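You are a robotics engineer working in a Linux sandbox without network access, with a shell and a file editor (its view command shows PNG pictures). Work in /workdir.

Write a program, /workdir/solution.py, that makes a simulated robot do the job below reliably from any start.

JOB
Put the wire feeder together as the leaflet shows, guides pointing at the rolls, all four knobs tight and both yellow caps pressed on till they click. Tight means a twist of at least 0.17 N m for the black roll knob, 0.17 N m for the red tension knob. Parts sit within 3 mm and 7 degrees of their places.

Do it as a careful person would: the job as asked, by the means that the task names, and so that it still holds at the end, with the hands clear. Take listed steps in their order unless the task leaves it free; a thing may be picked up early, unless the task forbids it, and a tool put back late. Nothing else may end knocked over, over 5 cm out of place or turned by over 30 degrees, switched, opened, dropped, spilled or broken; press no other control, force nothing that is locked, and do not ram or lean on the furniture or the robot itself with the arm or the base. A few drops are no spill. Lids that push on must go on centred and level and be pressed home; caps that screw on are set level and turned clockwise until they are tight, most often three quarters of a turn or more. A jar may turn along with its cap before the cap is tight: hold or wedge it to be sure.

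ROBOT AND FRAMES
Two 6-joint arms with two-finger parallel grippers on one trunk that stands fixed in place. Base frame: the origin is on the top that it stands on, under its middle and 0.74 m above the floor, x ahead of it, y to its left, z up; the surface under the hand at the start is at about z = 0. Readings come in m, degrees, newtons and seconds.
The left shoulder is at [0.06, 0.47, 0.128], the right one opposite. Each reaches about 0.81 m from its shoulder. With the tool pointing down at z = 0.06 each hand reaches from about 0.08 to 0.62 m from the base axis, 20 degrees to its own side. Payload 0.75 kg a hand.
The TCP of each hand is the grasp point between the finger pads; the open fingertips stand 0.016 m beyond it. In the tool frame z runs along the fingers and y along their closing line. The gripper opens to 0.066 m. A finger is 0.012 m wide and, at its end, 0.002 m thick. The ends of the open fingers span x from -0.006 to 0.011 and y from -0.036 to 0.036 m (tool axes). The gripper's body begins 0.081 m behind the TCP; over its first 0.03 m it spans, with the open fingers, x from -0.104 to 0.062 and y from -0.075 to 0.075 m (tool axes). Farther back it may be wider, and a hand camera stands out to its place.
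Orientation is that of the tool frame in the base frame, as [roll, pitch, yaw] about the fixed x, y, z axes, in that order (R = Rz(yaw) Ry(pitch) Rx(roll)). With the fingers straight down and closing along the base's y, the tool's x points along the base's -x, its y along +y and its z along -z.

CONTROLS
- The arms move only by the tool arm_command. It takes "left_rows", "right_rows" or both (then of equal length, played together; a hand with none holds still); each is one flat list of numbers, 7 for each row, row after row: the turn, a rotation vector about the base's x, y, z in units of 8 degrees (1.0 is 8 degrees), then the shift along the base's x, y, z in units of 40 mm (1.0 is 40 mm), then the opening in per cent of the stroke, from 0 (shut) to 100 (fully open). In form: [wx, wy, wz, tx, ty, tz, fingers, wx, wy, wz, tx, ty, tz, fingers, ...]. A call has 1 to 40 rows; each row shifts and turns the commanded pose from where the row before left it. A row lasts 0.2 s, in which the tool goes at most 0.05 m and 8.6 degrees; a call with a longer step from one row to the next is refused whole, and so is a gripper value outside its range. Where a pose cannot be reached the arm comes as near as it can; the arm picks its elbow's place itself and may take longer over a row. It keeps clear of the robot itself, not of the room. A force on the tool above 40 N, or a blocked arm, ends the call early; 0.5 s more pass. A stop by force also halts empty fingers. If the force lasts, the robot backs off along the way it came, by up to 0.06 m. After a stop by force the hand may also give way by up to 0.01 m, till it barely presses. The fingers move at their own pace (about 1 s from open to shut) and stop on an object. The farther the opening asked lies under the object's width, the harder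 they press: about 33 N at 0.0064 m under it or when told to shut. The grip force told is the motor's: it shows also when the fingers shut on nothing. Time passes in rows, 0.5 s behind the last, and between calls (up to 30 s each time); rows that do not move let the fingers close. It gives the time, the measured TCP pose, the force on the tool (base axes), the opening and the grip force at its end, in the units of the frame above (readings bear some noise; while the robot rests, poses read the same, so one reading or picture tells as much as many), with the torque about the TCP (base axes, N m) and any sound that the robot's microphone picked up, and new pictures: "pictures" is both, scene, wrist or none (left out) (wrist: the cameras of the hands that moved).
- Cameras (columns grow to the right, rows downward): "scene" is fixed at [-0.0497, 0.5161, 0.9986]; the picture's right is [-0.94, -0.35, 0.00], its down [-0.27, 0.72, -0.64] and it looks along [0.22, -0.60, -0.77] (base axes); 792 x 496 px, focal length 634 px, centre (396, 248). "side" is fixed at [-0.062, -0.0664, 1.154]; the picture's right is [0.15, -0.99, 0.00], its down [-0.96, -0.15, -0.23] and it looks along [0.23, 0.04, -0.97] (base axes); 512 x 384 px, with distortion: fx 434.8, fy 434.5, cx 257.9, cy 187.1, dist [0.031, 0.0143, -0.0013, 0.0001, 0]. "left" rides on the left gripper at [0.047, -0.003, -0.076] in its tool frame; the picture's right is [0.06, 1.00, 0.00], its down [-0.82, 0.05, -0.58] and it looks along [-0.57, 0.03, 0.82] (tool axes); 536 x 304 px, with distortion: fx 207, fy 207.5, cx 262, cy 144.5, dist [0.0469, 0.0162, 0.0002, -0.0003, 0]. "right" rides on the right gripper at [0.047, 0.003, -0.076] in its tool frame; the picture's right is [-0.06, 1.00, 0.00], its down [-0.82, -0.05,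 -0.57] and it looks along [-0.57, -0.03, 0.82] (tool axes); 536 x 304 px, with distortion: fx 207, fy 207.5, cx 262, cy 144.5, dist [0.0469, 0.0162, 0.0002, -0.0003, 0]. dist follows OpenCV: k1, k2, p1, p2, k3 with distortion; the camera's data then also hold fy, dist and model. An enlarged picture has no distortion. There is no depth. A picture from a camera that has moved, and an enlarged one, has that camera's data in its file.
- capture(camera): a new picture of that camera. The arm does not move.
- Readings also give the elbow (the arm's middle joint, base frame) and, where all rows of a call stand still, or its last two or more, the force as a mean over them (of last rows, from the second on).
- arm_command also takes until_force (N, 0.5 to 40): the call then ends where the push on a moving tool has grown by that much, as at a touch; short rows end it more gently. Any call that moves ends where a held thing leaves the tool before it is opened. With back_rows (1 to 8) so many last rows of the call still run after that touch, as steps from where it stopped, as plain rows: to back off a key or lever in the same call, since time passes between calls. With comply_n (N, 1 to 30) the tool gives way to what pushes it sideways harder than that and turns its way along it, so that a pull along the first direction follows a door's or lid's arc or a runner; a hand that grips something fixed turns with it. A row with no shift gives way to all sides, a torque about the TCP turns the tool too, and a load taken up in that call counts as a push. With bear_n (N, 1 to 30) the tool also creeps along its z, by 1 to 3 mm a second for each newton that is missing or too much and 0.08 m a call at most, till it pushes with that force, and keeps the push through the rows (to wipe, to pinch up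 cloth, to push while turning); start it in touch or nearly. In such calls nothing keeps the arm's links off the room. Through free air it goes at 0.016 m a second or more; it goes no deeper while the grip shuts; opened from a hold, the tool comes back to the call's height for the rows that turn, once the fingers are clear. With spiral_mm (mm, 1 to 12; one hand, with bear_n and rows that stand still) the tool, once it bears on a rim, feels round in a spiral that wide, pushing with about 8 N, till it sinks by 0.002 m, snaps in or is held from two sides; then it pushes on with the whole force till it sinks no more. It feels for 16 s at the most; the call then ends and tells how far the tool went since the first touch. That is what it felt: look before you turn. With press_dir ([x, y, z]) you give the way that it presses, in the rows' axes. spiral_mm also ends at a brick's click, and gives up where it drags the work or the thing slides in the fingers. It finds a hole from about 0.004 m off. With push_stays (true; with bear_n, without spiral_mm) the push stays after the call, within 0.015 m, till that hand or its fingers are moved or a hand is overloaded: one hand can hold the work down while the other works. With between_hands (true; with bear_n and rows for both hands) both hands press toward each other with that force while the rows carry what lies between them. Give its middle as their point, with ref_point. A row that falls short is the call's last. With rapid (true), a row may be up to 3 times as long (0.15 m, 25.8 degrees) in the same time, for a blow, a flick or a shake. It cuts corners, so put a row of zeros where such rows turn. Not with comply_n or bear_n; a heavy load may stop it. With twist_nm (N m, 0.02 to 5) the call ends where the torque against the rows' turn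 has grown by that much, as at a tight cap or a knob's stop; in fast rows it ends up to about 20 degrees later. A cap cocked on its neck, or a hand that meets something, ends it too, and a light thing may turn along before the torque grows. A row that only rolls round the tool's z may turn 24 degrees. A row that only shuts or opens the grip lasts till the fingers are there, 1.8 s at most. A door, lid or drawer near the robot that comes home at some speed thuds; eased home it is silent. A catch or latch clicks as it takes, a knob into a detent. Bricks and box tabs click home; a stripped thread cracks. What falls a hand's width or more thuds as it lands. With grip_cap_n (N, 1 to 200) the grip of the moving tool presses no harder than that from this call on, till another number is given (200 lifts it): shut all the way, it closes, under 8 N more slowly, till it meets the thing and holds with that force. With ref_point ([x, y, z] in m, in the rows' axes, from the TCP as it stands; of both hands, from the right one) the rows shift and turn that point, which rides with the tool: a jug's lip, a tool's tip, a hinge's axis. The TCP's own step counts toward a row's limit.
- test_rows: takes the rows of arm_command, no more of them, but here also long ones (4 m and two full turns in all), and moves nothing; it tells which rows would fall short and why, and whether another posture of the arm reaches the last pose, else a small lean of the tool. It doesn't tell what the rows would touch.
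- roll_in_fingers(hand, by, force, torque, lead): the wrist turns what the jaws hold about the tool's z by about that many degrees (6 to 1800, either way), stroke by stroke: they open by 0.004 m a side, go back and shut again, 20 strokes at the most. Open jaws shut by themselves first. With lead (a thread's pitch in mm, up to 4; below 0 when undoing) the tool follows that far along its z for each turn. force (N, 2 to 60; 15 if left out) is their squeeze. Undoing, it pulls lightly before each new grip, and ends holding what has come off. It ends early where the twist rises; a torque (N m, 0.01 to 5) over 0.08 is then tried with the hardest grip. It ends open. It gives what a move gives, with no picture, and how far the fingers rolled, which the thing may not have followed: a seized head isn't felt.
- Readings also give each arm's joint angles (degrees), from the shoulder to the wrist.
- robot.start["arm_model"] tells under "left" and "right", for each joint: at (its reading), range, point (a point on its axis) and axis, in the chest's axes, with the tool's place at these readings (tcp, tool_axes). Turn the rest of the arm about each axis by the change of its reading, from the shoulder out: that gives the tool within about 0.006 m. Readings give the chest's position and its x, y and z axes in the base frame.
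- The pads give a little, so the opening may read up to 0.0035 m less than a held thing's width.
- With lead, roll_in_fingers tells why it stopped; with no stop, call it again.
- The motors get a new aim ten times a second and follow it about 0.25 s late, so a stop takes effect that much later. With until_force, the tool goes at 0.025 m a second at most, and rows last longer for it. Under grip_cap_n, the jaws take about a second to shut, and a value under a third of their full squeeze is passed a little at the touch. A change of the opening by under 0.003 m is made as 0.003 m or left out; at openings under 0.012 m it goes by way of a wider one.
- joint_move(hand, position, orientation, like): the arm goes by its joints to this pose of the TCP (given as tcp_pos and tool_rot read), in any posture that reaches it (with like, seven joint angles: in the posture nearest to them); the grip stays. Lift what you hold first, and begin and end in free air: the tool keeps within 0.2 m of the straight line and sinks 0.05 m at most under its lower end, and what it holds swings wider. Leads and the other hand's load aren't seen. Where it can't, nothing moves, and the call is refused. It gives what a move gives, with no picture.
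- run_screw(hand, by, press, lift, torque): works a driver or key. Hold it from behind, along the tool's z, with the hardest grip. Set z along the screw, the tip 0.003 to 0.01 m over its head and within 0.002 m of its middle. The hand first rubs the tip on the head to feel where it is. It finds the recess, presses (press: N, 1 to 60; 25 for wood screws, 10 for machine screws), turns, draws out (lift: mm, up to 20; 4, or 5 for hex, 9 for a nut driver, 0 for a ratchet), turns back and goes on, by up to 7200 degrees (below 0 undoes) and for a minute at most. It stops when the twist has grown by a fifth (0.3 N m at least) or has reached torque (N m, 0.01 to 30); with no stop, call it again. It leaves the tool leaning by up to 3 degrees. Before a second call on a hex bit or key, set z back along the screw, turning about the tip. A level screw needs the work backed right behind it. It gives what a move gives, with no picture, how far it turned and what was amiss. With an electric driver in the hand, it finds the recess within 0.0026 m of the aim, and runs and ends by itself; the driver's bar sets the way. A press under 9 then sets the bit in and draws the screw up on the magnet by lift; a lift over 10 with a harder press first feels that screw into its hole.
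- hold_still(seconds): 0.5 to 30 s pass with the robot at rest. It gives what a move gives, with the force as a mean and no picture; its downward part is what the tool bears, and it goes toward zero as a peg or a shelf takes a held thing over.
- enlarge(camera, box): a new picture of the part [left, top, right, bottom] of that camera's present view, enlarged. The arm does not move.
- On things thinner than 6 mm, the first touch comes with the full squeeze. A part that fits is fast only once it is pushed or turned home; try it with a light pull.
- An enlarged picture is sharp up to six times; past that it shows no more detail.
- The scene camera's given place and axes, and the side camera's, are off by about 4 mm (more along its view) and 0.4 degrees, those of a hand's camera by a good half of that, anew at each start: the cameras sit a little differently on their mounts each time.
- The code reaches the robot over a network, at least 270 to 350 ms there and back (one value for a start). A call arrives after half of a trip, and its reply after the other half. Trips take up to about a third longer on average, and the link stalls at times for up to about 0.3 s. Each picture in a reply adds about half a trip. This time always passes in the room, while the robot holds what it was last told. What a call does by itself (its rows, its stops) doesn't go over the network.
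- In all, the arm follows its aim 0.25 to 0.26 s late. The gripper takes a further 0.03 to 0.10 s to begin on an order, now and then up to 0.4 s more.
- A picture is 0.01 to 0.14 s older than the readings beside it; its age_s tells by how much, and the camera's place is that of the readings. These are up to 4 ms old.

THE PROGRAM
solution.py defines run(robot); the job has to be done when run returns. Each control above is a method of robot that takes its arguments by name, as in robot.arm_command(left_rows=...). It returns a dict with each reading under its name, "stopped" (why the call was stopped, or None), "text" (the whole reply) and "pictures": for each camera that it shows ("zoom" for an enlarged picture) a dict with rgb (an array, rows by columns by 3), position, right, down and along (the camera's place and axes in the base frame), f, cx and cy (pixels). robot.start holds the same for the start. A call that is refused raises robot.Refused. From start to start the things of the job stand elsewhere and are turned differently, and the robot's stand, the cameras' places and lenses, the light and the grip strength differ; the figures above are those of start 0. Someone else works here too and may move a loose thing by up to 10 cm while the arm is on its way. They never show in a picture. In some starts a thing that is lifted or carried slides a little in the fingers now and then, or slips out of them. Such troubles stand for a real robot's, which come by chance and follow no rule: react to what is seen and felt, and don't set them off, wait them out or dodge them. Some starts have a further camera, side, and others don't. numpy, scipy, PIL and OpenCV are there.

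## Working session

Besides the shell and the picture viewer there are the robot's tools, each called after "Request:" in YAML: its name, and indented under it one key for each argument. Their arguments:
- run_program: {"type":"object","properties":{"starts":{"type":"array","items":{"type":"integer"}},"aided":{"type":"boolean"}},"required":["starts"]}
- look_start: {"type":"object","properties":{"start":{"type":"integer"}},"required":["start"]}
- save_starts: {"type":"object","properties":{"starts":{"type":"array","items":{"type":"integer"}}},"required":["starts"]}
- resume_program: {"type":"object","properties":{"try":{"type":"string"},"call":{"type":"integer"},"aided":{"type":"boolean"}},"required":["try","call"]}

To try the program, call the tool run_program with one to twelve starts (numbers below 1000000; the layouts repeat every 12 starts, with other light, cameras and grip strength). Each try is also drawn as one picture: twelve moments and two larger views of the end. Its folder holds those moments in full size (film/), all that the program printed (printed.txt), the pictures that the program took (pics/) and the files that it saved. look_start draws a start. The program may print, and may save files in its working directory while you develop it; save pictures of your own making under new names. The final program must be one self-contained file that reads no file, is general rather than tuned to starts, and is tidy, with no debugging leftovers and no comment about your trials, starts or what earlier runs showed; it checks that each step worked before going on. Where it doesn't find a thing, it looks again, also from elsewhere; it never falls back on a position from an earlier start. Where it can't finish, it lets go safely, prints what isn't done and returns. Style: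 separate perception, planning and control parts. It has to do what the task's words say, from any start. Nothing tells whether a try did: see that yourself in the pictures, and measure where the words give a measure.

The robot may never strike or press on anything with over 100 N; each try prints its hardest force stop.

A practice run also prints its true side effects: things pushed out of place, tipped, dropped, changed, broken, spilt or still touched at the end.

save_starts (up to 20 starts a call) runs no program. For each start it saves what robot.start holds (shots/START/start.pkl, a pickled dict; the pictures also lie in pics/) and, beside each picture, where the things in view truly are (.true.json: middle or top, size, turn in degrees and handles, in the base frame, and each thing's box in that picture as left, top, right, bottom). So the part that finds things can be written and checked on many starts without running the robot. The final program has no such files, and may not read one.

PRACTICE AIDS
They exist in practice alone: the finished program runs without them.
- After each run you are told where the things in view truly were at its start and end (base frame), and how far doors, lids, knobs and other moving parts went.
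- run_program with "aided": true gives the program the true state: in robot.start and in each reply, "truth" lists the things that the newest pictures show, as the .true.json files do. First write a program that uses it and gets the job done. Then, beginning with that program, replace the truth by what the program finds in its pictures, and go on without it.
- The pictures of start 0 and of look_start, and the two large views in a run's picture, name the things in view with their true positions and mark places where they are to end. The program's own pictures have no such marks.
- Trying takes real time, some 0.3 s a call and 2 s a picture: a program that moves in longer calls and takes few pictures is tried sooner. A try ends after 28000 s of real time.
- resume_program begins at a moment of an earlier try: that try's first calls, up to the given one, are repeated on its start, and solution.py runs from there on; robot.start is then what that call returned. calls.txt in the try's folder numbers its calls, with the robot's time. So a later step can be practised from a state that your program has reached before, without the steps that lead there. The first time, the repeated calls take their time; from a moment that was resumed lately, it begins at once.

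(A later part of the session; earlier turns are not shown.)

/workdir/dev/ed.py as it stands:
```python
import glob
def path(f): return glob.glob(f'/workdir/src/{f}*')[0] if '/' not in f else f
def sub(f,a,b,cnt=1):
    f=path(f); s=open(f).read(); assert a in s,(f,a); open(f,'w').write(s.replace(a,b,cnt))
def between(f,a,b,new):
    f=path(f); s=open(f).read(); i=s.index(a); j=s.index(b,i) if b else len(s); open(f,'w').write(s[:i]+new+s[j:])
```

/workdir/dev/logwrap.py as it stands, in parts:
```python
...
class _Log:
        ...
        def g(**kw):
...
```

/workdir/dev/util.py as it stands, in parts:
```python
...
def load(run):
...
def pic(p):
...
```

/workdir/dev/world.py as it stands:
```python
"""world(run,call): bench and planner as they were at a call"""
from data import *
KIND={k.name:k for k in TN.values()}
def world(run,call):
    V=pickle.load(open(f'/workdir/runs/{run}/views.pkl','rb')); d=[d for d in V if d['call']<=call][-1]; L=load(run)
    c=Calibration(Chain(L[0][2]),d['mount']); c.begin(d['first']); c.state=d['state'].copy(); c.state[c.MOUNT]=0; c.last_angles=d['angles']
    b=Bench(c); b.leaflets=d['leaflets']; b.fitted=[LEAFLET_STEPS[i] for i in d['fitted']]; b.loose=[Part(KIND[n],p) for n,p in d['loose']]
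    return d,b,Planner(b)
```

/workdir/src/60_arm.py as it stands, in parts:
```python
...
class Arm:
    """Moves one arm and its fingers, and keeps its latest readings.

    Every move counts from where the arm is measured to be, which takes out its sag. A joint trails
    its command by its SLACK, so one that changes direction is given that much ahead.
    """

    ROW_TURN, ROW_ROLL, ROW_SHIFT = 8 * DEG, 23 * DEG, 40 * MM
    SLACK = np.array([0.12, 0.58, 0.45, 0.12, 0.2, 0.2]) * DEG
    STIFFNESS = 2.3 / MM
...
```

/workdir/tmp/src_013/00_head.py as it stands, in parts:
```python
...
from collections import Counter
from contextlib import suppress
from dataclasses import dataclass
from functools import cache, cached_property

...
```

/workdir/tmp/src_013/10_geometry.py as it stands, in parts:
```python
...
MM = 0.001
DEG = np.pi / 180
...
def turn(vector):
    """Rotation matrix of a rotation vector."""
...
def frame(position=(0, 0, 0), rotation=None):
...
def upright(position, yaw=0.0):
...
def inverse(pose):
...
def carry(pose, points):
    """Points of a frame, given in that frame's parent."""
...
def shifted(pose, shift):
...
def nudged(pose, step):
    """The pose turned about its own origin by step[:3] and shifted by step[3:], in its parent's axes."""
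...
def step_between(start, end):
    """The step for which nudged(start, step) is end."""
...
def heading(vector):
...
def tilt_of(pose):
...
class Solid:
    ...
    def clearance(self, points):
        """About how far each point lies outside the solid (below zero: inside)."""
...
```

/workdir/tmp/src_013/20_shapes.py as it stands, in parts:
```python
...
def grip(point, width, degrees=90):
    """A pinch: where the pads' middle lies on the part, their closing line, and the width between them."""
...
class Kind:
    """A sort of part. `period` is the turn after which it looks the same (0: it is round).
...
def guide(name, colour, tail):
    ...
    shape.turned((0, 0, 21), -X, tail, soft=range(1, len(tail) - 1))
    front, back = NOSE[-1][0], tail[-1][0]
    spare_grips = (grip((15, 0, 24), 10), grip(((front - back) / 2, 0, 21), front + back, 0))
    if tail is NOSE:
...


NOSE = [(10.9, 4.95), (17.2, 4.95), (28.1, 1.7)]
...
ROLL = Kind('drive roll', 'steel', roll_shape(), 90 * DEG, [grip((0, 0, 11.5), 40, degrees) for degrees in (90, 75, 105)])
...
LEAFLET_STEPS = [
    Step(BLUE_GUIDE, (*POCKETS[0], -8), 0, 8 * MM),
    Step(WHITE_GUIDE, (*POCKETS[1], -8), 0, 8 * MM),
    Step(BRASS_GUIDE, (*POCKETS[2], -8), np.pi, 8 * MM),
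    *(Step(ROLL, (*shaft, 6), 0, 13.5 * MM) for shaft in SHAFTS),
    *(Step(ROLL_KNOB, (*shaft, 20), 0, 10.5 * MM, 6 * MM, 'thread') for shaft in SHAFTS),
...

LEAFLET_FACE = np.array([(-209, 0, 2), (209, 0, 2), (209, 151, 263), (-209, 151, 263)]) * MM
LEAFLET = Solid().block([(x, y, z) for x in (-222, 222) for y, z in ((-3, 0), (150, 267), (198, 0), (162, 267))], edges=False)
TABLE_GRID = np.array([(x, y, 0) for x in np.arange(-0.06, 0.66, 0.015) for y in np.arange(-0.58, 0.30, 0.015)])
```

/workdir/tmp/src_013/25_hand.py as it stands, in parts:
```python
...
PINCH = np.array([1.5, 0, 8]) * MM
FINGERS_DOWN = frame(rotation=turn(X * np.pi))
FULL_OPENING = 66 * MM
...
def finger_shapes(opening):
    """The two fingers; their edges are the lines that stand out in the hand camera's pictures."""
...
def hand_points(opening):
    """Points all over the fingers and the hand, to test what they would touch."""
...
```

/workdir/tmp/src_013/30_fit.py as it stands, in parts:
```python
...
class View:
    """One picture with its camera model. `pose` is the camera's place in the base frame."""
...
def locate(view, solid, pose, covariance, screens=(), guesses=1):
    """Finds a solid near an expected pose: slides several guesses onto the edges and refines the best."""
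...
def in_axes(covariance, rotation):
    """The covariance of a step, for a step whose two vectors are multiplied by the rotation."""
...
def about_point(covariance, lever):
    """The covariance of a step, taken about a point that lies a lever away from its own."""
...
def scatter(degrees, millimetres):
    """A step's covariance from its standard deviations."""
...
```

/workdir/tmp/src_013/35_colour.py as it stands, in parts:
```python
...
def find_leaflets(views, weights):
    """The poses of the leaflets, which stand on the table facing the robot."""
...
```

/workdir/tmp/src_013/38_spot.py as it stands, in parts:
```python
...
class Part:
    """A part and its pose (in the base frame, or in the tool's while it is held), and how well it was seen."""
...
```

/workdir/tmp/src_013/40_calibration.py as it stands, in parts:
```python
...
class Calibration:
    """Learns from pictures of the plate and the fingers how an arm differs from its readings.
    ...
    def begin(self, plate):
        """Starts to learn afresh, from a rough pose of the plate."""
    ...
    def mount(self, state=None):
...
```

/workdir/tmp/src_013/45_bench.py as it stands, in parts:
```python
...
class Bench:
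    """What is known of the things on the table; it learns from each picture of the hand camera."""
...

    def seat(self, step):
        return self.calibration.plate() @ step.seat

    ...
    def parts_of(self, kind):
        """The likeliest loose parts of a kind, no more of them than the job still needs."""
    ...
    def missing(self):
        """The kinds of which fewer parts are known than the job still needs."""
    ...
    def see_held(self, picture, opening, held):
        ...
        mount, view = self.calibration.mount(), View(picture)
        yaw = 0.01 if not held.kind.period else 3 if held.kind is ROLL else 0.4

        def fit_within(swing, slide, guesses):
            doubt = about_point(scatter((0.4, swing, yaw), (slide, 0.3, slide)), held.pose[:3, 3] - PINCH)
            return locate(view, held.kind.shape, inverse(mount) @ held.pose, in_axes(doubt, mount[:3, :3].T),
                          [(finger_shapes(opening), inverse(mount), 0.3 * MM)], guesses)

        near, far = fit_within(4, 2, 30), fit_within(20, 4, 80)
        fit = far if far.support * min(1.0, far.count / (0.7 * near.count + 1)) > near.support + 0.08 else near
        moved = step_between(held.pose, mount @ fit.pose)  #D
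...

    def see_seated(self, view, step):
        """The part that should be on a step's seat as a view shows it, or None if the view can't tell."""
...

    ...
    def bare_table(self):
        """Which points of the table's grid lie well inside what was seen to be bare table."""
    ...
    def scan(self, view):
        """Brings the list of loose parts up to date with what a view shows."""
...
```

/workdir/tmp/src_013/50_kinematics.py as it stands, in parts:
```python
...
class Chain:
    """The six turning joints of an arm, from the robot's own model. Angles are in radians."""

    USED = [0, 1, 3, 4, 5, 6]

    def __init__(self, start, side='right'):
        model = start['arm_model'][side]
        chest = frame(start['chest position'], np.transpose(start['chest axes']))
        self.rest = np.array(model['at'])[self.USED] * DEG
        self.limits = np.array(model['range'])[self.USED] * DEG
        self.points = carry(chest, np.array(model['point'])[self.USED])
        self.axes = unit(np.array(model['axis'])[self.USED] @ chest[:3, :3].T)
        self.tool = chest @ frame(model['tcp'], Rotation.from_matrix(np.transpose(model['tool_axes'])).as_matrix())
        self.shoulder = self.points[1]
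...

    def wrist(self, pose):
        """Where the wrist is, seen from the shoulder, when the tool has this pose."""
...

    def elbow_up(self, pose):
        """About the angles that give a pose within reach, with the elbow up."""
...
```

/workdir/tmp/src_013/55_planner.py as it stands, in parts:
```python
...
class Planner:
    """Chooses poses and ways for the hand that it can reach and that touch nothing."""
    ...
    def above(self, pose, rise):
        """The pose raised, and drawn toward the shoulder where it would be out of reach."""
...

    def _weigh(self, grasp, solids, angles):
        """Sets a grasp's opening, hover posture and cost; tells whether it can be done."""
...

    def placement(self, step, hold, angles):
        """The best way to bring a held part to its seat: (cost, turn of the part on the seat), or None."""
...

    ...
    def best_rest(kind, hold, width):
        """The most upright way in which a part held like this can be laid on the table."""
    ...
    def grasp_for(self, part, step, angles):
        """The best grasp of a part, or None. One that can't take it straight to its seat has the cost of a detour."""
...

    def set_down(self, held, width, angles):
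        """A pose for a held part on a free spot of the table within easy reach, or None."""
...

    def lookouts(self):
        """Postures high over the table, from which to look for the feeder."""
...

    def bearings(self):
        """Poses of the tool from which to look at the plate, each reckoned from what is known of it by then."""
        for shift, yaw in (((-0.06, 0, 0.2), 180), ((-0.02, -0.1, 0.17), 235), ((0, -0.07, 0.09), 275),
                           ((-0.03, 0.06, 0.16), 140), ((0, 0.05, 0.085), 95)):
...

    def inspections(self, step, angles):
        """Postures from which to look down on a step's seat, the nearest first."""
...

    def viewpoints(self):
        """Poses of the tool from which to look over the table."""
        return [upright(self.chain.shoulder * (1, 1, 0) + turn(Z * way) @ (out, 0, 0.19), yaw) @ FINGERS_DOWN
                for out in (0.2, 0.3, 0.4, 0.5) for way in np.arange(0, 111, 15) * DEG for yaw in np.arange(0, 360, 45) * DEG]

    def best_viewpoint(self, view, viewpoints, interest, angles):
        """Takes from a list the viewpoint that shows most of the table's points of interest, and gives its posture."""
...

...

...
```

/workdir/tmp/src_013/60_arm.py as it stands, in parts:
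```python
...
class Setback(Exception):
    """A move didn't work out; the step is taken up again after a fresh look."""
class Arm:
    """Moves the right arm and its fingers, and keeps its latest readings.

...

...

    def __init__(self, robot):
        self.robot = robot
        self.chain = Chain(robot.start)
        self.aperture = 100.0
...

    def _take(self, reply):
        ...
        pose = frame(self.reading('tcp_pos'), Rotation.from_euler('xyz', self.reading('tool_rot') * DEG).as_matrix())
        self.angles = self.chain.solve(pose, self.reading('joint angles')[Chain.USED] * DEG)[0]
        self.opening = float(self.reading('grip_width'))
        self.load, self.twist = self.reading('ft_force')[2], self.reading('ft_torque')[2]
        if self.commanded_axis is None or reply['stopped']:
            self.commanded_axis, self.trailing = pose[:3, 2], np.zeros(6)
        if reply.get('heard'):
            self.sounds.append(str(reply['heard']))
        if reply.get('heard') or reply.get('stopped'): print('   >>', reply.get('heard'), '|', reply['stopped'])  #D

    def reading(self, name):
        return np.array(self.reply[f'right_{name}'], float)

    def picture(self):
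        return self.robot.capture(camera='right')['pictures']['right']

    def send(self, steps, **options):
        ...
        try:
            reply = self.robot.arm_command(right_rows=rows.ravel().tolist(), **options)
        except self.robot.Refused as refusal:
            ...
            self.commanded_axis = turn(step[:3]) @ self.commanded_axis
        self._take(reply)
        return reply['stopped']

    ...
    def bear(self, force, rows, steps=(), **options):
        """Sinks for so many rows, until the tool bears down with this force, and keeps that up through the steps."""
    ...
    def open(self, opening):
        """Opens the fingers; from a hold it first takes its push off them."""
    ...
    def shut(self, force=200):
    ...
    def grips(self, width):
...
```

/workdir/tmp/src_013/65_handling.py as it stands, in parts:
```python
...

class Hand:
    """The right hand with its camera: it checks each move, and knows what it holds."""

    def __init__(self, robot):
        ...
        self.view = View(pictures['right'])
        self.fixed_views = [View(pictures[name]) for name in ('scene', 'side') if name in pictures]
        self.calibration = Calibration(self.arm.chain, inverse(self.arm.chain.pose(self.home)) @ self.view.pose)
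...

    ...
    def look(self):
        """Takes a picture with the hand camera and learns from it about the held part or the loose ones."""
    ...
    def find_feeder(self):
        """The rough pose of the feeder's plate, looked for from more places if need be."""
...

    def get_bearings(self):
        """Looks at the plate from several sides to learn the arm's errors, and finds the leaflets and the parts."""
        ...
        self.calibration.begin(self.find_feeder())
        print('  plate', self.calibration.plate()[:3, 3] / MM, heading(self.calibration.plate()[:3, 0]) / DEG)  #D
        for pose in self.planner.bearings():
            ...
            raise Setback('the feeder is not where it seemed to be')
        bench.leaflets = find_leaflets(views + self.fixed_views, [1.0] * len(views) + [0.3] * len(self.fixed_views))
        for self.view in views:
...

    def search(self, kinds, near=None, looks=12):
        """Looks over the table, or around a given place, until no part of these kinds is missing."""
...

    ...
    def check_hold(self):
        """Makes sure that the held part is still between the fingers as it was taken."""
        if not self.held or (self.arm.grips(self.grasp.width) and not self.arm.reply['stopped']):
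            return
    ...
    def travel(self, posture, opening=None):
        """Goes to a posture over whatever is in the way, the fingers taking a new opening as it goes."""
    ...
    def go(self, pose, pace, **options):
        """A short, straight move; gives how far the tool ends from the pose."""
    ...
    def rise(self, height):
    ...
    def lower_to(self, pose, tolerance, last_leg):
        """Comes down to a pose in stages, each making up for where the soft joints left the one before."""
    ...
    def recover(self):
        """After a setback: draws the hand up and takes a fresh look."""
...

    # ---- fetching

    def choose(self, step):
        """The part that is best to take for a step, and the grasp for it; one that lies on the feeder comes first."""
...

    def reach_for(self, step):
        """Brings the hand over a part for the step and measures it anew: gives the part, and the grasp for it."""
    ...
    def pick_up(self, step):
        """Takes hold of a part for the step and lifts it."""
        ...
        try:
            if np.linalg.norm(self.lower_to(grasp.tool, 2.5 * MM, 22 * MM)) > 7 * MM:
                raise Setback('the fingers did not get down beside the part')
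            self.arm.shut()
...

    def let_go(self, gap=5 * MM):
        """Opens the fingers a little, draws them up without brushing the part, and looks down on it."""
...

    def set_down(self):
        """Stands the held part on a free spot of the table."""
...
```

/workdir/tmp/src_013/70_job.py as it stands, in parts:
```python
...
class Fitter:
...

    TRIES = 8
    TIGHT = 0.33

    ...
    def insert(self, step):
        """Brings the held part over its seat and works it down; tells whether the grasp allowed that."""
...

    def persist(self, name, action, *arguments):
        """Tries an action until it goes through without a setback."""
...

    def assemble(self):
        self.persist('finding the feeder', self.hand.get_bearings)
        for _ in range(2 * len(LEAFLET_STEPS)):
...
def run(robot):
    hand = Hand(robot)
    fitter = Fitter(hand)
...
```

View /workdir/shots/20/pics/000_scene.png

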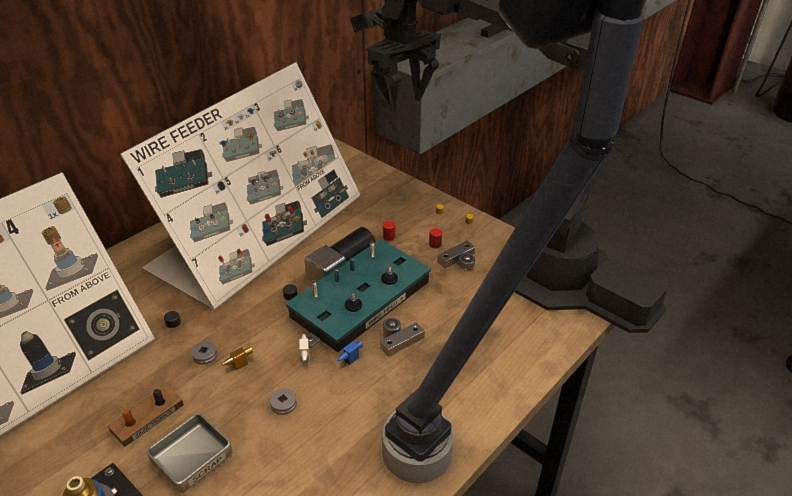

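```bash
cd /workdir; python3 - <<'E'
import json,glob
seen={}
for f in glob.glob('shots/20/pics/*.true.json'):
    d=json.load(open(f))
    for t in (d if isinstance(d,list) else d.get('things',d)):
        seen[(t['name'],tuple(t.get('centre',t.get('top',[0]))))]=t
for k,t in seen.items(): print({a:b for a,b in t.items() if a not in('box',)})
E
cat dev/aid.py; grep -n "out of reach" runs/013_start22/out.txt | head; python3 - <<'E'
import sys; sys.path.insert(0,'/workdir/dev')
from util import *
for run in ['013_start%d'%i for i in range(12,24)]:
    L=load(run)
    for i,(n,kw,r) in enumerate(L):
        ks=[k for k in r if 'reach' in k]
        if ks: print(run,i,ks,r[ks[0]],r['right_joint angles'],r['right_tcp_pos'],r['stopped'])
E
```

```text
{'name': 'blue wire guide', 'centre': [0.191, -0.056, 0.015], 'size': [0.048, 0.014, 0.03], 'yaw': 88.0, 'tilt': 0, 'foot_top_z': [0.0, 0.03]}
{'name': 'white wire guide', 'centre': [0.252, -0.014, 0.015], 'size': [0.056, 0.014, 0.03], 'yaw': 139.0, 'tilt': 0, 'foot_top_z': [0.0, 0.03]}
{'name': 'brass wire guide', 'centre': [0.316, 0.071, 0.015], 'size': [0.051, 0.014, 0.03], 'yaw': 80.0, 'tilt': 0, 'foot_top_z': [0.0, 0.03]}
{'name': 'drive roll', 'centre': [0.204, 0.073, 0.007], 'size': [0.04, 0.04, 0.014], 'yaw': -92.0, 'tilt': 0, 'foot_top_z': [0.0, 0.014]}
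{'name': 'pressure arm', 'centre': [0.171, -0.146, 0.012], 'size': [0.074, 0.057, 0.023], 'yaw': 77.0, 'tilt': 0, 'foot_top_z': [0.0, 0.023]}
{'name': 'drive roll', 'centre': [0.374, 0.094, 0.007], 'size': [0.04, 0.04, 0.014], 'yaw': 25.0, 'tilt': 0, 'foot_top_z': [0.0, 0.014]}
{'name': 'pressure arm', 'centre': [0.207, -0.371, 0.012], 'size': [0.074, 0.057, 0.023], 'yaw': -102.0, 'tilt': 0, 'foot_top_z': [0.0, 0.023]}
{'name': 'black roll knob', 'centre': [0.378, -0.093, 0.009], 'size': [0.025, 0.025, 0.018], 'yaw': -113.0, 'tilt': 0, 'foot_top_z': [0.0, 0.018]}
{'name': 'red tension knob', 'centre': [0.279, -0.379, 0.016], 'size': [0.025, 0.025, 0.032], 'yaw': -138.0, 'tilt': 0, 'foot_top_z': [0.0, 0.032]}
{'name': 'yellow pivot cap', 'centre': [0.274, -0.481, 0.008], 'size': [0.016, 0.016, 0.016], 'yaw': 123.0, 'tilt': 0, 'foot_top_z': [0.0, 0.016]}
{'name': 'black roll knob', 'centre': [0.475, 0.087, 0.009], 'size': [0.025, 0.025, 0.018], 'yaw': 18.0, 'tilt': 0, 'foot_top_z': [0.0, 0.018]}
{'name': 'red tension knob', 'centre': [0.362, -0.336, 0.016], 'size': [0.025, 0.025, 0.032], 'yaw': 109.0, 'tilt': 0, 'foot_top_z': [0.0, 0.032]}
{'name': 'yellow pivot cap', 'centre': [0.34, -0.467, 0.008], 'size': [0.016, 0.016, 0.016], 'yaw': 100.0, 'tilt': 0, 'foot_top_z': [0.0, 0.016]}
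{'name': 'brass retaining cap', 'centre': [0.31, 0.49, 0.016], 'size': [0.034, 0.034, 0.031], 'yaw': -90.0, 'tilt': 0, 'foot_top_z': [0.0, 0.031]}
{'name': 'leaflet', 'centre': [0.559, 0.34, 0.133], 'size': [0.42, 0.193, 0.265], 'yaw': -90.0, 'tilt': 0, 'foot_top_z': [0.0, 0.265]}
{'name': 'copper nozzle', 'centre': [0.22, 0.49, 0.023], 'size': [0.025, 0.025, 0.046], 'yaw': -90.0, 'tilt': 0, 'foot_top_z': [0.0, 0.046]}
TN={'blue wire guide':BLUE_GUIDE,'white wire guide':WHITE_GUIDE,'brass wire guide':BRASS_GUIDE,'drive roll':ROLL,'black roll knob':ROLL_KNOB,'pressure arm':LEVER,'yellow pivot cap':CAP,'red tension knob':TENSION_KNOB}
TOFF={BLUE_GUIDE:(-4,0,0),BRASS_GUIDE:(-2.5,0,0),LEVER:(0,16.5,0)}
def true_pose(t): return upright((*t['centre'][:2],0),t.get('yaw',0)*DEG)@frame(np.array(TOFF.get(TN[t['name']],(0,0,0)))*MM)
013_start12 333 ['right hand out of reach, approached as far as the arm can'] row 7 (row 7: the arm would meet the robot's body; short by 0.004 m and 6.0 degrees) [112.2, 32.8, 0.0, 113.2, -58.4, 88.4, 146.9] [0.1052, -0.131, 0.036] None
013_start12 334 ['right hand out of reach, approached as far as the arm can'] row 2 (row 2: the arm would meet the robot's body; short by 0.003 m and 3.0 degrees) [112.2, 32.9, 0.0, 113.2, -58.4, 88.4, 146.9] [0.1051, -0.1308, 0.036] None
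013_start12 335 ['right hand out of reach, approached as far as the arm can'] row 2 (row 2: the arm would meet the robot's body; short by 0.004 m and 3.0 degrees) [112.2, 32.9, 0.0, 113.1, -58.4, 88.4, 146.9] [0.105, -0.1306, 0.036] None
013_start12 336 ['right hand out of reach, approached as far as the arm can'] row 2 (row 2: the arm would meet the robot's body; short by 0.004 m and 3.0 degrees) [112.2, 32.9, 0.0, 113.1, -58.4, 88.4, 146.9] [0.1049, -0.1305, 0.036] None
013_start12 337 ['right hand out of reach, approached as far as the arm can'] row 2 (row 2: the arm would meet the robot's body; short by 0.004 m and 6.0 degrees) [112.3, 33.1, 0.0, 113.1, -58.5, 88.9, 147.2] [0.105, -0.1312, 0.0365] None
013_start12 338 ['right hand out of reach, approached as far as the arm can'] row 2 (row 2: the arm would meet the robot's body; short by 0.005 m and 7.0 degrees) [112.3, 33.1, 0.0, 113.0, -58.5, 88.9, 147.2] [0.1049, -0.131, 0.0365] None
013_start12 339 ['right hand out of reach, approached as far as the arm can'] row 2 (row 2: the arm would meet the robot's body; short by 0.002 m and 3.0 degrees) [112.3, 33.1, 0.0, 113.0, -58.5, 88.9, 147.2] [0.1049, -0.1309, 0.0365] None
013_start12 340 ['right hand out of reach, approached as far as the arm can'] row 2 (row 2: the arm would meet the robot's body; short by 0.004 m and 3.0 degrees) [112.3, 33.1, 0.0, 113.0, -58.5, 88.9, 147.2] [0.1048, -0.1307, 0.0365] None
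013_start12 341 ['right hand out of reach, approached as far as the arm can'] row 2 (row 2: the arm would meet the robot's body; short by 0.004 m and 3.0 degrees) [112.3, 33.1, 0.0, 112.9, -58.5, 88.9, 147.2] [0.1047, -0.1306, 0.0365] None
013_start12 342 ['right hand out of reach, approached as far as the arm can'] row 2 (row 2: the arm would meet the robot's body; short by 0.004 m and 7.0 degrees) [112.3, 33.2, 0.0, 112.9, -58.5, 88.9, 147.2] [0.1047, -0.1305, 0.0365] None
013_start12 343 ['right hand out of reach, approached as far as the arm can'] row 2 (row 2: the arm would meet the robot's body; short by 0.005 m and 7.0 degrees) [112.3, 33.2, 0.0, 112.9, -58.5, 88.9, 147.2] [0.1046, -0.1304, 0.0364] None
013_start12 344 ['right hand out of reach, approached as far as the arm can'] row 2 (row 2: the arm would meet the robot's body; short by 0.003 m and 3.0 degrees) [112.4, 33.2, 0.0, 112.9, -58.5, 88.9, 147.2] [0.1046, -0.1304, 0.0364] None
013_start12 345 ['right hand out of reach, approached as far as the arm can'] row 2 (row 2: the arm would meet the robot's body; short by 0.004 m and 3.0 degrees) [112.4, 33.2, 0.0, 112.9, -58.5, 88.9, 147.2] [0.1045, -0.1303, 0.0364] None
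013_start12 346 ['right hand out of reach, approached as far as the arm can'] row 2 (row 2: the arm would meet the robot's body; short by 0.004 m and 3.0 degrees) [112.4, 33.2, 0.0, 112.8, -58.5, 89.0, 147.2] [0.1045, -0.1303, 0.0364] None
013_start12 347 ['right hand out of reach, approached as far as the arm can'] row 1 (row 1: the arm would meet the robot's body; short by 0.0 m and 0.0 degrees) [112.4, 33.2, 0.0, 112.8, -58.6, 89.0, 147.2] [0.1045, -0.1301, 0.0364] None
013_start16 188 ['right hand out of reach, approached as far as the arm can'] row 1 (row 1: the arm can't take that pose from this posture; short by 0.0 m and 3.0 degrees) [60.1, 13.9, 0.0, 101.8, 0.2, 67.2, -55.4] [0.254, -0.1314, 0.0756] None
013_start16 270 ['right hand out of reach, approached as far as the arm can'] row 1 (row 1: the arm can't take that pose from this posture; short by 0.0 m and 3.0 degrees) [52.3, 0.5, 0.0, 119.9, -0.2, 61.1, -31.6] [0.2532, -0.2207, 0.0759] None
013_start16 501 ['right hand out of reach, approached as far as the arm can'] row 1 (row 1: the arm can't take that pose from this posture; short by 0.0 m and 3.0 degrees) [40.9, 5.3, 0.0, 113.3, 0.4, 63.7, -46.4] [0.3176, -0.2448, 0.0781] None
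013_start22 406 ['right hand out of reach, approached as far as the arm can'] row 11 (row 11: the arm would meet the robot's body; short by 0.008 m and 1.0 degrees) [18.2, -34.5, 0.0, 149.4, -0.9, 64.2, -45.5] [0.2076, -0.4244, 0.0829] None
013_start22 408 ['right hand out of reach, approached as far as the arm can'] row 3 (row 3: the arm would meet the robot's body; short by 0.006 m and 0.0 degrees) [18.5, -32.5, 0.0, 151.3, -1.1, 61.4, -44.4] [0.2044, -0.425, 0.0686] None
013_start22 409 ['right hand out of reach, approached as far as the arm can'] row 2 (row 2: the arm would meet the robot's body; short by 0.004 m and 0.0 degrees) [18.5, -32.4, 0.0, 151.4, -1.1, 61.3, -44.4] [0.2043, -0.4251, 0.0683] None
013_start22 410 ['right hand out of reach, approached as far as the arm can'] row 2 (row 2: the arm would meet the robot's body; short by 0.004 m and 0.0 degrees) [18.6, -32.4, 0.0, 151.6, -1.1, 60.8, -44.3] [0.2048, -0.4249, 0.0674] None
013_start22 411 ['right hand out of reach, approached as far as the arm can'] row 2 (row 2: the arm would meet the robot's body; short by 0.004 m and 0.0 degrees) [18.5, -32.7, 0.0, 151.6, -1.1, 60.9, -44.5] [0.2046, -0.425, 0.0679] None
013_start22 412 ['right hand out of reach, approached as far as the arm can'] row 2 (row 2: the arm would meet the robot's body; short by 0.007 m and 0.0 degrees) [18.5, -32.7, 0.0, 151.7, -1.1, 60.9, -44.5] [0.2044, -0.4251, 0.0678] None
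013_start22 413 ['right hand out of reach, approached as far as the arm can'] row 2 (row 2: the arm would meet the robot's body; short by 0.004 m and 0.0 degrees) [18.5, -32.7, 0.0, 151.7, -1.1, 60.9, -44.5] [0.2041, -0.4249, 0.0675] None
013_start22 414 ['right hand out of reach, approached as far as the arm can'] row 2 (row 2: the arm would meet the robot's body; short by 0.005 m and 0.0 degrees) [18.5, -32.7, 0.0, 151.7, -1.0, 60.9, -44.5] [0.2039, -0.425, 0.0674] None
013_start22 416 ['right hand out of reach, approached as far as the arm can'] row 2 (row 2: the arm would meet the robot's body; short by 0.007 m and 0.0 degrees) [18.5, -32.9, 0.0, 151.7, -1.0, 61.3, -44.5] [0.2028, -0.4255, 0.068] None
013_start22 417 ['right hand out of reach, approached as far as the arm can'] row 2 (row 2: the arm would meet the robot's body; short by 0.004 m and 0.0 degrees) [18.5, -32.9, 0.0, 151.7, -1.0, 61.3, -44.5] [0.2028, -0.4255, 0.0679] None
013_start22 418 ['right hand out of reach, approached as far as the arm can'] row 2 (row 2: the arm would meet the robot's body; short by 0.005 m and 0.0 degrees) [18.5, -32.9, 0.0, 151.8, -1.0, 61.3, -44.5] [0.2027, -0.4255, 0.0679] None
```

```bash
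cd /workdir/dev; cat > e14.py <<'E'
from ed import *
sub('00',"from contextlib import suppress\nfrom dataclasses import dataclass\n","from contextlib import contextmanager, suppress\nfrom dataclasses import dataclass, replace\n")
# 1. held fit
between('45',"        yaw = 0.01 if not held.kind.period","    def see_seated",'''        yaw = 0.01 if not held.kind.period else 3 if held.kind is ROLL else 0.4
        doubt = about_point(scatter((0.4, 4, yaw), (2, 0.3, 2)), held.pose[:3, 3] - PINCH)
        fit = locate(view, held.kind.shape, inverse(mount) @ held.pose, in_axes(doubt, mount[:3, :3].T),
                     [(finger_shapes(opening), inverse(mount), 0.3 * MM)], 30)
        moved = step_between(held.pose, mount @ fit.pose)  #D
        print('   held', round(fit.support, 2), fit.count, moved[:3] / DEG, moved[3:] / MM)  #D
        held.pose = mount @ fit.pose

''')
sub('45',"    def seat(self, step):",'''    def learn_from(self, other):
        """Takes over what the other hand knows; this one will measure the loose parts anew."""
        self.leaflets, self.fitted, self.upset = other.leaflets, other.fitted, other.upset
        self.times_seen, self.times_bare = other.times_seen, other.times_bare
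        self.loose = [replace(part, distance=np.inf) for part in other.loose]

    def seat(self, step):''')
# 2. guides
between('20',"    spare_grips = (grip((15, 0, 24), 10)","\n\nNOSE =",'''    spare_grips = (grip((12, 0, 26), 13), grip((-12, 0, 26), 13), grip(((front - back) / 2, 0, 21), front + back, 0))
    if tail is NOSE:
        return Kind(name, colour, shape, 180 * DEG, [grip((0, 0, 21), 14)], spare_grips[1:])
    return Kind(name, colour, shape, 360 * DEG, [grip((0, 0, 21), 14)], (*spare_grips, grip((3 - back, 0, 24), 2 * tail[-1][1])))
''')
# 3. sides
sub('50','''    """The six turning joints of an arm, from the robot's own model. Angles are in radians."""''',
'''    """The six turning joints of an arm, from the robot's own model.

    Angles are in radians and count in the right arm's sense; three joints of the left arm read the other way.
    """''')
sub('50',"def __init__(self, start, side='right'):","def __init__(self, start, side):")
sub('50','''        self.rest = np.array(model['at'])[self.USED] * DEG
        self.limits = np.array(model['range'])[self.USED] * DEG
''','''        self.senses = np.array([-1, 1, 1, -1, 1, -1]) if side == 'left' else np.ones(6)
        self.rest = self.angles(model['at'])
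        self.limits = np.sort(np.column_stack([self.angles(end) for end in np.transpose(model['range'])]))
''')
sub('50',"@ chest[:3, :3].T)\n        self.tool","@ chest[:3, :3].T) * self.senses[:, None]\n        self.tool")
sub('50',"    def wrist(self, pose):","""    def angles(self, readings):
        return np.array(readings)[self.USED] * DEG * self.senses

    def wrist(self, pose):""")
sub('60','"""Moves the right arm and its fingers','"""Moves one arm and its fingers')
sub('60','''    def __init__(self, robot):
        self.robot = robot
        self.chain = Chain(robot.start)''','''    def __init__(self, robot, side):
        self.robot, self.side = robot, side
        self.chain = Chain(robot.start, side)''')
sub('60',"self.reading('joint angles')[Chain.USED] * DEG)[0]","self.chain.angles(self.reading('joint angles')))[0]")
sub('60',"""        if self.commanded_axis is None or reply['stopped']:
""","""        shortfall = reply.get(f'{self.side} hand out of reach, approached as far as the arm can', '')
        self.stopped = reply['stopped'] or (shortfall if "robot's body" in shortfall else None)
        if self.commanded_axis is None or self.stopped:
""")
sub('60',"if reply.get('heard') or reply.get('stopped'): print('   >>', reply.get('heard'), '|', reply['stopped'])","if reply.get('heard') or self.stopped: print('   >>', reply.get('heard'), '|', self.stopped)")
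sub('60',"self.reply[f'right_{name}']","self.reply[f'{self.side}_{name}']")
sub('60',"capture(camera='right')['pictures']['right']","capture(camera=self.side)['pictures'][self.side]")
sub('60',"arm_command(right_rows=rows.ravel().tolist(), **options)","arm_command(**{f'{self.side}_rows': rows.ravel().tolist()}, **options)")
sub('60',"        self._take(reply)\n        return reply['stopped']","        self._take(reply)\n        return self.stopped")
sub('65',"not self.arm.reply['stopped']","not self.arm.stopped")

# planner
between('55',"    def _weigh(","    def placement",'''    def failures_near(self, tool):
        return sum(np.linalg.norm(step_between(tool, pose) * (0.04, 0.04, 0.04, 1, 1, 1)) < 25 * MM for pose in self.shunned)

    def _weigh(self, grasp, solids, angles):
        """Sets a grasp's opening, hover posture and cost; tells whether it can be done."""
        hover_pose = self.above(grasp.tool, self.HOVER)
        grasp.hover = self.posture(hover_pose)
        if grasp.hover is None or abs(grasp.hover[5]) > 160 * DEG or self.posture(grasp.tool) is None:
            return False
        way_down = [nudged(grasp.tool, share * step_between(grasp.tool, hover_pose)) for share in (0, 0.4)]
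        rooms = []
        for gap in (12 * MM, 8 * MM, 5 * MM, 3.5 * MM):
            opening = min(grasp.width + 2 * gap, FULL_OPENING)
            points = np.concatenate([carry(pose, hand_points(opening)) for pose in way_down])
            rooms.append((min(self.clearance(points, solids), 2 * gap), opening))
            if rooms[-1][0] > min(gap, 2 * gap - 8 * MM):
                break
        room, grasp.opening = max(rooms)
        cramped = 10 * np.exp(-room / (5 * MM)) if room > 0 else 10 - room / MM
        folded = 9 * max(0.0, grasp.hover[2] - 144 * DEG)
        grasp.cost = cramped + folded + 0.15 * abs(grasp.hover[5] - angles[5]) + 1.5 * self.failures_near(grasp.tool)
        return room > -3 * MM

    def way_out(self, part):
        """The level shift that takes a part clear of what it touches before it is lifted, or None if it stands free."""
        solids = self.bench.solids(but=part)
        points = np.concatenate([carry(part.pose, part.kind.shape.points) + rise * Z for rise in (2 * MM, 12 * MM, 22 * MM)])
        if part.level > 10 * MM or self.clearance(points, solids) > 3 * MM:
            return None
        return max((turn(Z * way) @ X * 9 * MM for way in np.arange(0, 360, 30) * DEG), key=lambda shift: self.clearance(points + shift, solids))

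''')
between('55',"    def set_down(","    def lookouts",'''    def set_down(self, held, width, angles, taker):
        """A pose for a held part on a free spot of the table within easy reach of the taker's arm, or None."""
        solids, here = self.bench.solids(), self.calibration.tool(angles)[:3, 3]
        spots = TABLE_GRID[self.bench.bare_table()]
        room = np.min([shape.clearance(carry(inverse(pose), spots + 5 * MM * Z)) for shape, pose in solids], axis=0)
        merit = np.minimum(room - held.kind.shape.radius, 45 * MM) - 0.05 * np.linalg.norm(spots - here, axis=1)
        for chain in (self.chain, taker):
            merit -= np.maximum(np.abs(np.linalg.norm((spots - chain.shoulder)[:, :2], axis=1) - 0.36) - 0.15, 0)
        merit -= np.maximum(0.19 - np.linalg.norm(spots, axis=1), 0)
        points, rest = hand_points(min(width + 24 * MM, FULL_OPENING)), self.best_rest(held.kind, held.pose, width)
        for spot in spots[np.argsort(-merit)[:90:3]]:
            options = []
            for yaw in np.arange(0, 360, 30) * DEG:
                pose = upright(spot, yaw) @ rest
                tool = pose @ inverse(held.pose)
                posture = self.posture(tool)
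                if (posture is not None and not self.failures_near(tool) and self.posture(self.above(tool, self.HOVER)) is not None
                        and self.clearance(np.r_[carry(tool, points), carry(pose, held.kind.shape.points)], solids) > 12 * MM):
                    options.append((abs(posture[5] - angles[5]) + abs(posture[3]), pose))
            if options:
                return min(options, key=lambda option: option[0])[1]
        return None

''')
between('55',"        for shift, yaw in (((-0.06","    def inspections",'''        for shift, askew in (((-0.06, 0, 0.2), 0), ((-0.02, -0.1, 0.17), -24), ((0, -0.07, 0.09), 5),
                             ((-0.03, 0.06, 0.16), 23), ((0, 0.05, 0.085), 5)):
            plate = self.calibration.plate()[:3, 3]
            place = self.above(frame(plate + shift) @ FINGERS_DOWN, 0)[:3, 3]
            yield upright(place, heading(place - plate) + askew * DEG) @ FINGERS_DOWN

''')
between('55',"        return [upright(self.chain.shoulder * (1, 1, 0) + turn(Z * way)","    def best_viewpoint",'''        foot, inward = self.chain.shoulder * (1, 1, 0), -np.sign(self.chain.shoulder[1]) * Z
        return [upright(foot + turn(inward * way) @ (out, 0, 0.19), yaw) @ FINGERS_DOWN
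                for out in (0.2, 0.3, 0.4, 0.5) for way in np.arange(0, 111, 15) * DEG for yaw in np.arange(0, 360, 45) * DEG]

''')

# hand
between('65',"class Hand:","        self.fixed_views",'''class HardToTake(Setback):
    """The hand has no grasp for a part, or only a poor one."""

    def __init__(self, part, cost):
        super().__init__('the hand cannot get at the part')
        self.part, self.cost = part, cost


class Hand:
    """A hand with its camera: it checks each move, and knows what it holds."""

    def __init__(self, robot, side):
        self.arm = Arm(robot, side)
        self.home = self.arm.angles
        pictures = robot.start['pictures']
        self.view = View(pictures[side])
''')
between('65',"    def get_bearings(self):","        print('  plate'",'''    def get_bearings(self, plate):
        """Looks at the plate, given its rough pose, from several sides to learn the arm's errors; gives the views."""
        arm, bench, shots = self.arm, self.bench, []
        self.calibration.begin(plate)
''')
between('65',"        bench.leaflets = find_leaflets","    def search",'''        return views

    def survey(self):
        """Finds the feeder, the leaflets and the parts."""
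        views = self.get_bearings(self.find_feeder())
        self.bench.leaflets = find_leaflets(views + self.fixed_views, [1.0] * len(views) + [0.3] * len(self.fixed_views))
        for self.view in views:
            self.bench.scan(self.view)
        self.search(self.bench.missing())

''')
E
python3 e14.py; echo ok
```

```text
ok
```

```bash
cd /workdir/dev; cat > e15.py <<'E'
from ed import *
between('45',"    def learn_from(","    def seat(",'''    def learn_from(self, other, kinds):
        """Takes over what the other hand knows of the bench and of the loose parts of some kinds, to be measured anew."""
        self.leaflets, self.fitted, self.upset = other.leaflets, other.fitted, other.upset
        self.times_seen, self.times_bare = other.times_seen, other.times_bare
        self.loose = ([part for part in self.loose if part.kind not in kinds]
                      + [replace(part, distance=np.inf) for part in other.loose if part.kind in kinds])

''')
between('65',"class HardToTake","        self.home",'''class Hand:
    """A hand with its camera: it checks each move, and knows what it holds. A helper passes it what it can't get at."""

    def __init__(self, robot, side, helper=None):
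        self.arm, self.helper = Arm(robot, side), helper
''')
sub('65',"    # ---- fetching\n",'''    def persist(self, name, action, *arguments, tries=8):
        """Tries an action until it goes through without a setback."""
        for again in range(tries):
            try:
                if again:
                    self.recover()
                return action(*arguments)
            except Setback as setback:
                print(f'{name}: {setback}')
                print('  SETBACK at call', len(self.arm.robot.log) - 1)  #D
        raise Setback(f'{name} went wrong too often')

    @contextmanager
    def shunning(self, tool):
        """Has the planner avoid a pose of the tool from now on if what is tried there goes wrong."""
        try:
            yield
        except Setback:
            self.planner.shunned.append(tool)
            raise

    # ---- fetching
''')
between('65',"    def choose(self","    def reach_for",'''    def easiest(self, step):
        """The known part that is best to take for a step and its grasp, or None; one that lies on the feeder comes first."""
        options = [(part, self.planner.grasp_for(part, step, self.arm.angles)) for part in self.bench.parts_of(step.kind)]
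        return min((option for option in options if option[1]), default=None,
                   key=lambda option: (option[0].level < 10 * MM, option[1].cost))

    def needs_help(self, step, own_choice):
        """Whether the helper can take a part for the step so much more easily that this is worth the detour."""
        own_cost = own_choice[1].cost if own_choice else np.inf
        if self.helper is None or own_cost < 4 * Planner.DETOUR:
            return False
        self.helper.calibration.begin(self.calibration.plate())
        self.helper.bench.learn_from(self.bench, KINDS)
        choice = self.helper.easiest(step)
        print('  HELP?', own_cost, choice and choice[1].cost)  #D
        return choice is not None and choice[1].cost + 2 * Planner.DETOUR < own_cost

    def get_help(self, step):
        """Stands back while the helper moves a part for the step to where this hand can take it."""
        helper = self.helper
        self.withdraw()
        try:
            helper.persist('finding the feeder', helper.get_bearings, self.calibration.plate(), tries=2)
            helper.persist(step, helper.pass_on, step, self.arm.chain, tries=4)
        finally:
            helper.withdraw()
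            self.bench.learn_from(helper.bench, [step.kind])

    def pass_on(self, step, taker):
        if not self.held:
            self.pick_up(step)
        self.set_down(taker)

    def choose(self, step):
        """A part for the step and the grasp for it; it looks for one, or has one passed, if need be."""
        for looks in (10, 20):
            near, self.lost_at = self.lost_at, None
            self.search([step.kind], near, looks)
            choice = self.easiest(step)
            if self.needs_help(step, choice):
                self.get_help(step)
                choice = self.easiest(step)
            if choice:
                return choice
            for part in self.bench.parts_of(step.kind):
                print('  NO GRASP', part.middle / MM, tilt_of(part.pose) / DEG)  #D
                self.bench.loose.remove(part)
        self.bench.upset.add(step.kind)
        raise Setback('no such part was found where the hand can take it')

''')
between('65',"        try:\n            if np.linalg.norm(self.lower_to(grasp.tool","    def let_go",'''        was_upset = part.kind in self.bench.upset
        self.bench.upset.add(part.kind)
        with self.shunning(grasp.tool):
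            miss = self.lower_to(grasp.tool, 2.5 * MM, 22 * MM)
            if max(np.hypot(*miss[:2]), miss[2]) > 5 * MM:
                raise Setback('the fingers did not get down beside the part')
            self.arm.shut()
            print('   width', self.arm.opening / MM, self.arm.reading('grip_force'))  #D
            if not self.arm.grips(grasp.width):
                raise Setback('the fingers did not close on the part')
        if not was_upset:
            self.bench.upset.remove(part.kind)
        aside = self.planner.way_out(part)
        self.bench.loose.remove(part)
        self.held, self.grasp = Part(part.kind, shifted(grasp.hold, (inverse(self.tool()) @ grasp.tool)[:3, 3] * (1, 0, 1))), grasp
        if aside is not None:
            print('  ASIDE', aside / MM)  #D
            self.go(shifted(self.tool(), aside + 3 * MM * Z), 0.12)
        self.rise(self.planner.HOVER)
        self.look()

''')
between('65',"    def set_down(self):",None,'''    def set_down(self, taker=None):
        """Stands the held part on a free spot of the table, for its own arm or another to take."""
        spot = self.planner.set_down(self.held, self.grasp.width, self.arm.angles, taker or self.arm.chain)
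        if spot is None:
            raise Setback('there is no free spot to set the part down')
        print('  set down at', spot[:3, 3] / MM, tilt_of(spot) / DEG)  #D
        with self.shunning(spot @ inverse(self.held.pose)):
            self.travel(self.planner.posture(self.planner.above(spot @ inverse(self.held.pose), self.planner.HOVER)))
            self.look()
            self.lower_to(shifted(spot @ inverse(self.held.pose), 4 * MM * Z), 6 * MM, 15 * MM)
        self.arm.bear(4, 5)
        place = (self.tool() @ self.held.pose)[:3, 3]
        print('   down', (place - spot[:3, 3]) / MM)  #D
        self.bench.loose.append(Part(self.held.kind, shifted(spot, (place - spot[:3, 3]) * (1, 1, 0))))
        self.let_go(10 * MM)

    def withdraw(self):
        """Puts down what it still holds, if need be right where it is, and goes back high over the table to where it started."""
        if self.held:
            with suppress(Setback):
                self.set_down()
        with suppress(Setback):
            if self.held:
                self.arm.bear(4, 30)
            if self.arm.aperture == 0:
                self.let_go()
            if self.tool()[2, 3] < 0.18:
                self.travel(self.planner.posture(self.planner.above(self.tool(), 0.2 - self.tool()[2, 3])), FULL_OPENING)
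        with suppress(Setback):
            self.travel(self.home, FULL_OPENING)
''')
sub('20',"\nLEAFLET_FACE","KINDS = {step.kind for step in LEAFLET_STEPS}\n\nLEAFLET_FACE")
between('70',"    def persist(self","    def assemble","")
sub('70',"    TRIES = 8\n","")
sub('70',"self.persist('finding the feeder', self.hand.get_bearings)","self.hand.persist('finding the feeder', self.hand.survey)")
sub('70',"self.persist(","self.hand.persist(",9)
sub('70',"hand = Hand(robot)","hand = Hand(robot, 'right', helper=Hand(robot, 'left'))")
E
python3 e15.py; sed -i "s/Chain(L\[0\]\[2\])/Chain(L[0][2],'right')/" world.py data.py; grep -n "Chain(" *.py | grep -v feeder; python3 build.py
```

```text
armerr0.py:7:    L=load(run); ch=Chain(L[0][2],'right'); q=ch.rest; W=upright((0.272,-0.18,0.034),-90*DEG); res=[]
cmdtrack.py:4:L=load(sys.argv[1]); ch=F.Chain(L[0][2])
data.py:15:        c=Calibration(Chain(L[0][2],'right'),d['mount']); c.begin(d['plate']); b=Bench(c); b.leaflets=V[-1]['leaflets']; b.fitted=[LEAFLET_STEPS[i] for i in d['fitted']]
e14.py:47:        self.chain = Chain(robot.start)''','''    def __init__(self, robot, side):
e14.py:49:        self.chain = Chain(robot.start, side)''')
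e4.py:2:    ch=Chain(robot.start,'right')
fric.py:4:    ch=Chain(L[0][2],h); T=tool(L[0][2],h); q,_=ch.solve(T,ch.rest); C=T.copy(); qc=q; out=[(0,qc,q,L[0][2])]
hv.py:6:    c=Calibration(Chain(L[0][2]),d['mount']); c.begin(d['plate']); b=Bench(c); b.fitted=[LEAFLET_STEPS[i] for i in d['fitted']]
lag.py:4:    L=load(run); ch=Chain(L[0][2]); out=[]
lag2.py:4:    L=load(run); ch=Chain(L[0][2]); out=[]; prev=None
lag3.py:5:    L=load(run); ch=Chain(L[0][2]); out=[]; prev=None; way=np.zeros(6); g=100
plan_test.py:7:    st=pickle.load(open(f'/workdir/shots/{s}/start.pkl','rb')); ch=Chain(st); cal=Calibration(ch,frame((.047,.003,-.076),turn(np.array([-26.87,-28.52,90.2])*DEG)),upright((.27,-.17-(.05 if s%12==7 else 0),.035),-90*DEG))
world.py:6:    c=Calibration(Chain(L[0][2],'right'),d['mount']); c.begin(d['first']); c.state=d['state'].copy(); c.state[c.MOUNT]=0; c.last_angles=d['angles']
```

```bash
cd /workdir/dev; cat > e16.py <<'E'
from ed import *
sub('65','''    def shunning(self, tool):
        """Has the planner avoid a pose of the tool from now on if what is tried there goes wrong."""''','''    def attempt(self, tool, kind):
        """If what is tried with a part at a pose of the tool goes wrong, that pose is shunned, and the part may have tipped."""''')
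sub('65',"            self.planner.shunned.append(tool)\n","            self.planner.shunned.append(tool)\n            self.bench.upset.add(kind)\n")
sub('65',"""        was_upset = part.kind in self.bench.upset
        self.bench.upset.add(part.kind)
        with self.shunning(grasp.tool):""","        with self.attempt(grasp.tool, part.kind):")
sub('65',"""        if not was_upset:
            self.bench.upset.remove(part.kind)
""","")
sub('65',"self.shunning(spot @ inverse(self.held.pose))","self.attempt(spot @ inverse(self.held.pose), self.held.kind)")
E
python3 e16.py; sed -i "s/Chain(L\[0\]\[2\])/Chain(L[0][2],'right')/" hv.py; python3 build.py; cat > t6.py <<'E'
from world import *
import time
for run,call,si in (('013_start18',37,1),('013_start20',223,6)):
    d,b,P=world(run,call); step=LEAFLET_STEPS[si]; part=[p for p in b.loose if p.kind is step.kind][0]
    t=time.time(); g=P.grasp_for(part,step,d['angles']); print(part.middle/MM,time.time()-t)
    if g: print('right',g.cost,g.firm,g.width,g.opening,180-tilt_of(g.tool)/DEG,g.hover/DEG,P.way_out(part))
    L=load(run); st=L[0][2]; ch=Chain(st,'left'); v=View(pic(st['pictures']['left']))
    print(ch.rest/DEG, ch.limits.T/DEG, ch.elbow_up(ch.pose(ch.rest))/DEG)
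    c=Calibration(ch,inverse(ch.pose(ch.rest))@v.pose); c.begin(b.calibration.plate()); b2=Bench(c); b2.learn_from(b,KINDS); P2=Planner(b2)
    part=[p for p in b2.loose if p.kind is step.kind][0]
    t=time.time(); g=P2.grasp_for(part,step,ch.rest); print(time.time()-t)
    if g: print('left',g.cost,g.firm,g.width,g.opening,180-tilt_of(g.tool)/DEG,g.hover/DEG)
    for p in P2.bearings():
        q=P2.posture(p); print(p[:3,3],q if q is None else q/DEG)
E
python3 t6.py; python3 - <<'E'
import sys; sys.path.insert(0,'/workdir/dev')
from util import *
for d in sorted(glob.glob('/workdir/runs/*/views.pkl')):
    run=d.split('/')[-2]; L=load(run); out={}
    for i,(n,kw,r) in enumerate(L):
        if n=='capture':
            for t in r.get('truth',[]):
                if t.get('tilt',0)>60 and t['centre'][2]<0.06: out.setdefault((t['name'],round(t['tilt']/30)*30),[]).append(i)
    if out: print(run,{k:(v[0],v[-1],len(v)) for k,v in out.items()})
E
```

```text
[309.8 -42.   14.9] 6.094814777374268
right 13.55278841615365 False 0.013000000000000001 0.02 15.620499351813294 [  59.4   46.7   46.6    1.1  103.5 -147.5] [0. 0. 0.]
[  0.1  -3.   83.5  -0.1 100.3   0.1] [[-175. -104.    2. -175. -105. -175.]
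 [ 175.   70.  178.  175.  126.  175.]] [  0.1  -3.   83.6  -0.1 100.3   0.1]
3.814378023147583
left 12.608561292379939 False 0.013000000000000001 0.02 54.0 [-46.3  60.   36.7 -52.   98.4 104.7]
[ 0.2 -0.   0.2] [-76.2  35.   36.6  -0.  108.5 -18.7]
[ 0.2 -0.   0.2] [-75.1  38.3  36.6   0.  105.2   7.8]
[ 0.2 -0.1  0.1] [-73.   46.8  36.6  -0.   96.7 -14.5]
[ 0.2 -0.   0.2] [-72.1  39.4  36.6  -0.  104.1 -26.8]
[ 0.3 -0.1  0.1] [-69.8  47.3  36.6   0.   96.2   3.3]
[460.4 103.2   9. ] 7.383745431900024
right 19.35716895023069 True 0.025 0.032 54.9181208709839 [ 61.8  47.2  64.6 -59.5  25.7  57.9] None
[ 0.  -3.2 84.6  0.1 99.4  0.2] [[-175. -104.    2. -175. -105. -175.]
 [ 175.   70.  178.  175.  126.  175.]] [ 0.  -3.2 84.6  0.2 99.3  0.1]
9.691173315048218
left 17.045559316526997 True 0.025 0.049 10.000000000000028 [-44.5  35.3  69.9   5.4  66.3  58.7]
[ 0.2 -0.   0.2] [-77.5  34.9  36.6  -0.  108.5 -20.9]
[ 0.2 -0.   0.2] [-76.2  38.3  36.6   0.  105.1   6.5]
[ 0.2 -0.1  0.1] [-74.1  46.8  36.6  -0.   96.7 -15.5]
[ 0.2 -0.   0.2] [-73.5  39.4  36.6  -0.  104.  -28. ]
[ 0.2 -0.1  0.1] [-71.1  47.3  36.6   0.   96.1   4.1]
011_start1 {('white wire guide', 90): (129, 174, 16)}
012_start11 {('black roll knob', 180): (128, 450, 45)}
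012_start6 {('white wire guide', 90): (47, 464, 73), ('black roll knob', 180): (148, 464, 51)}
012_start8 {('red tension knob', 90): (639, 1050, 176)}
013_start12 {('yellow pivot cap', 90): (319, 330, 5), ('yellow pivot cap', 180): (351, 524, 17)}
013_start21 {('yellow pivot cap', 180): (348, 717, 26), ('yellow pivot cap', 90): (737, 737, 1)}
```

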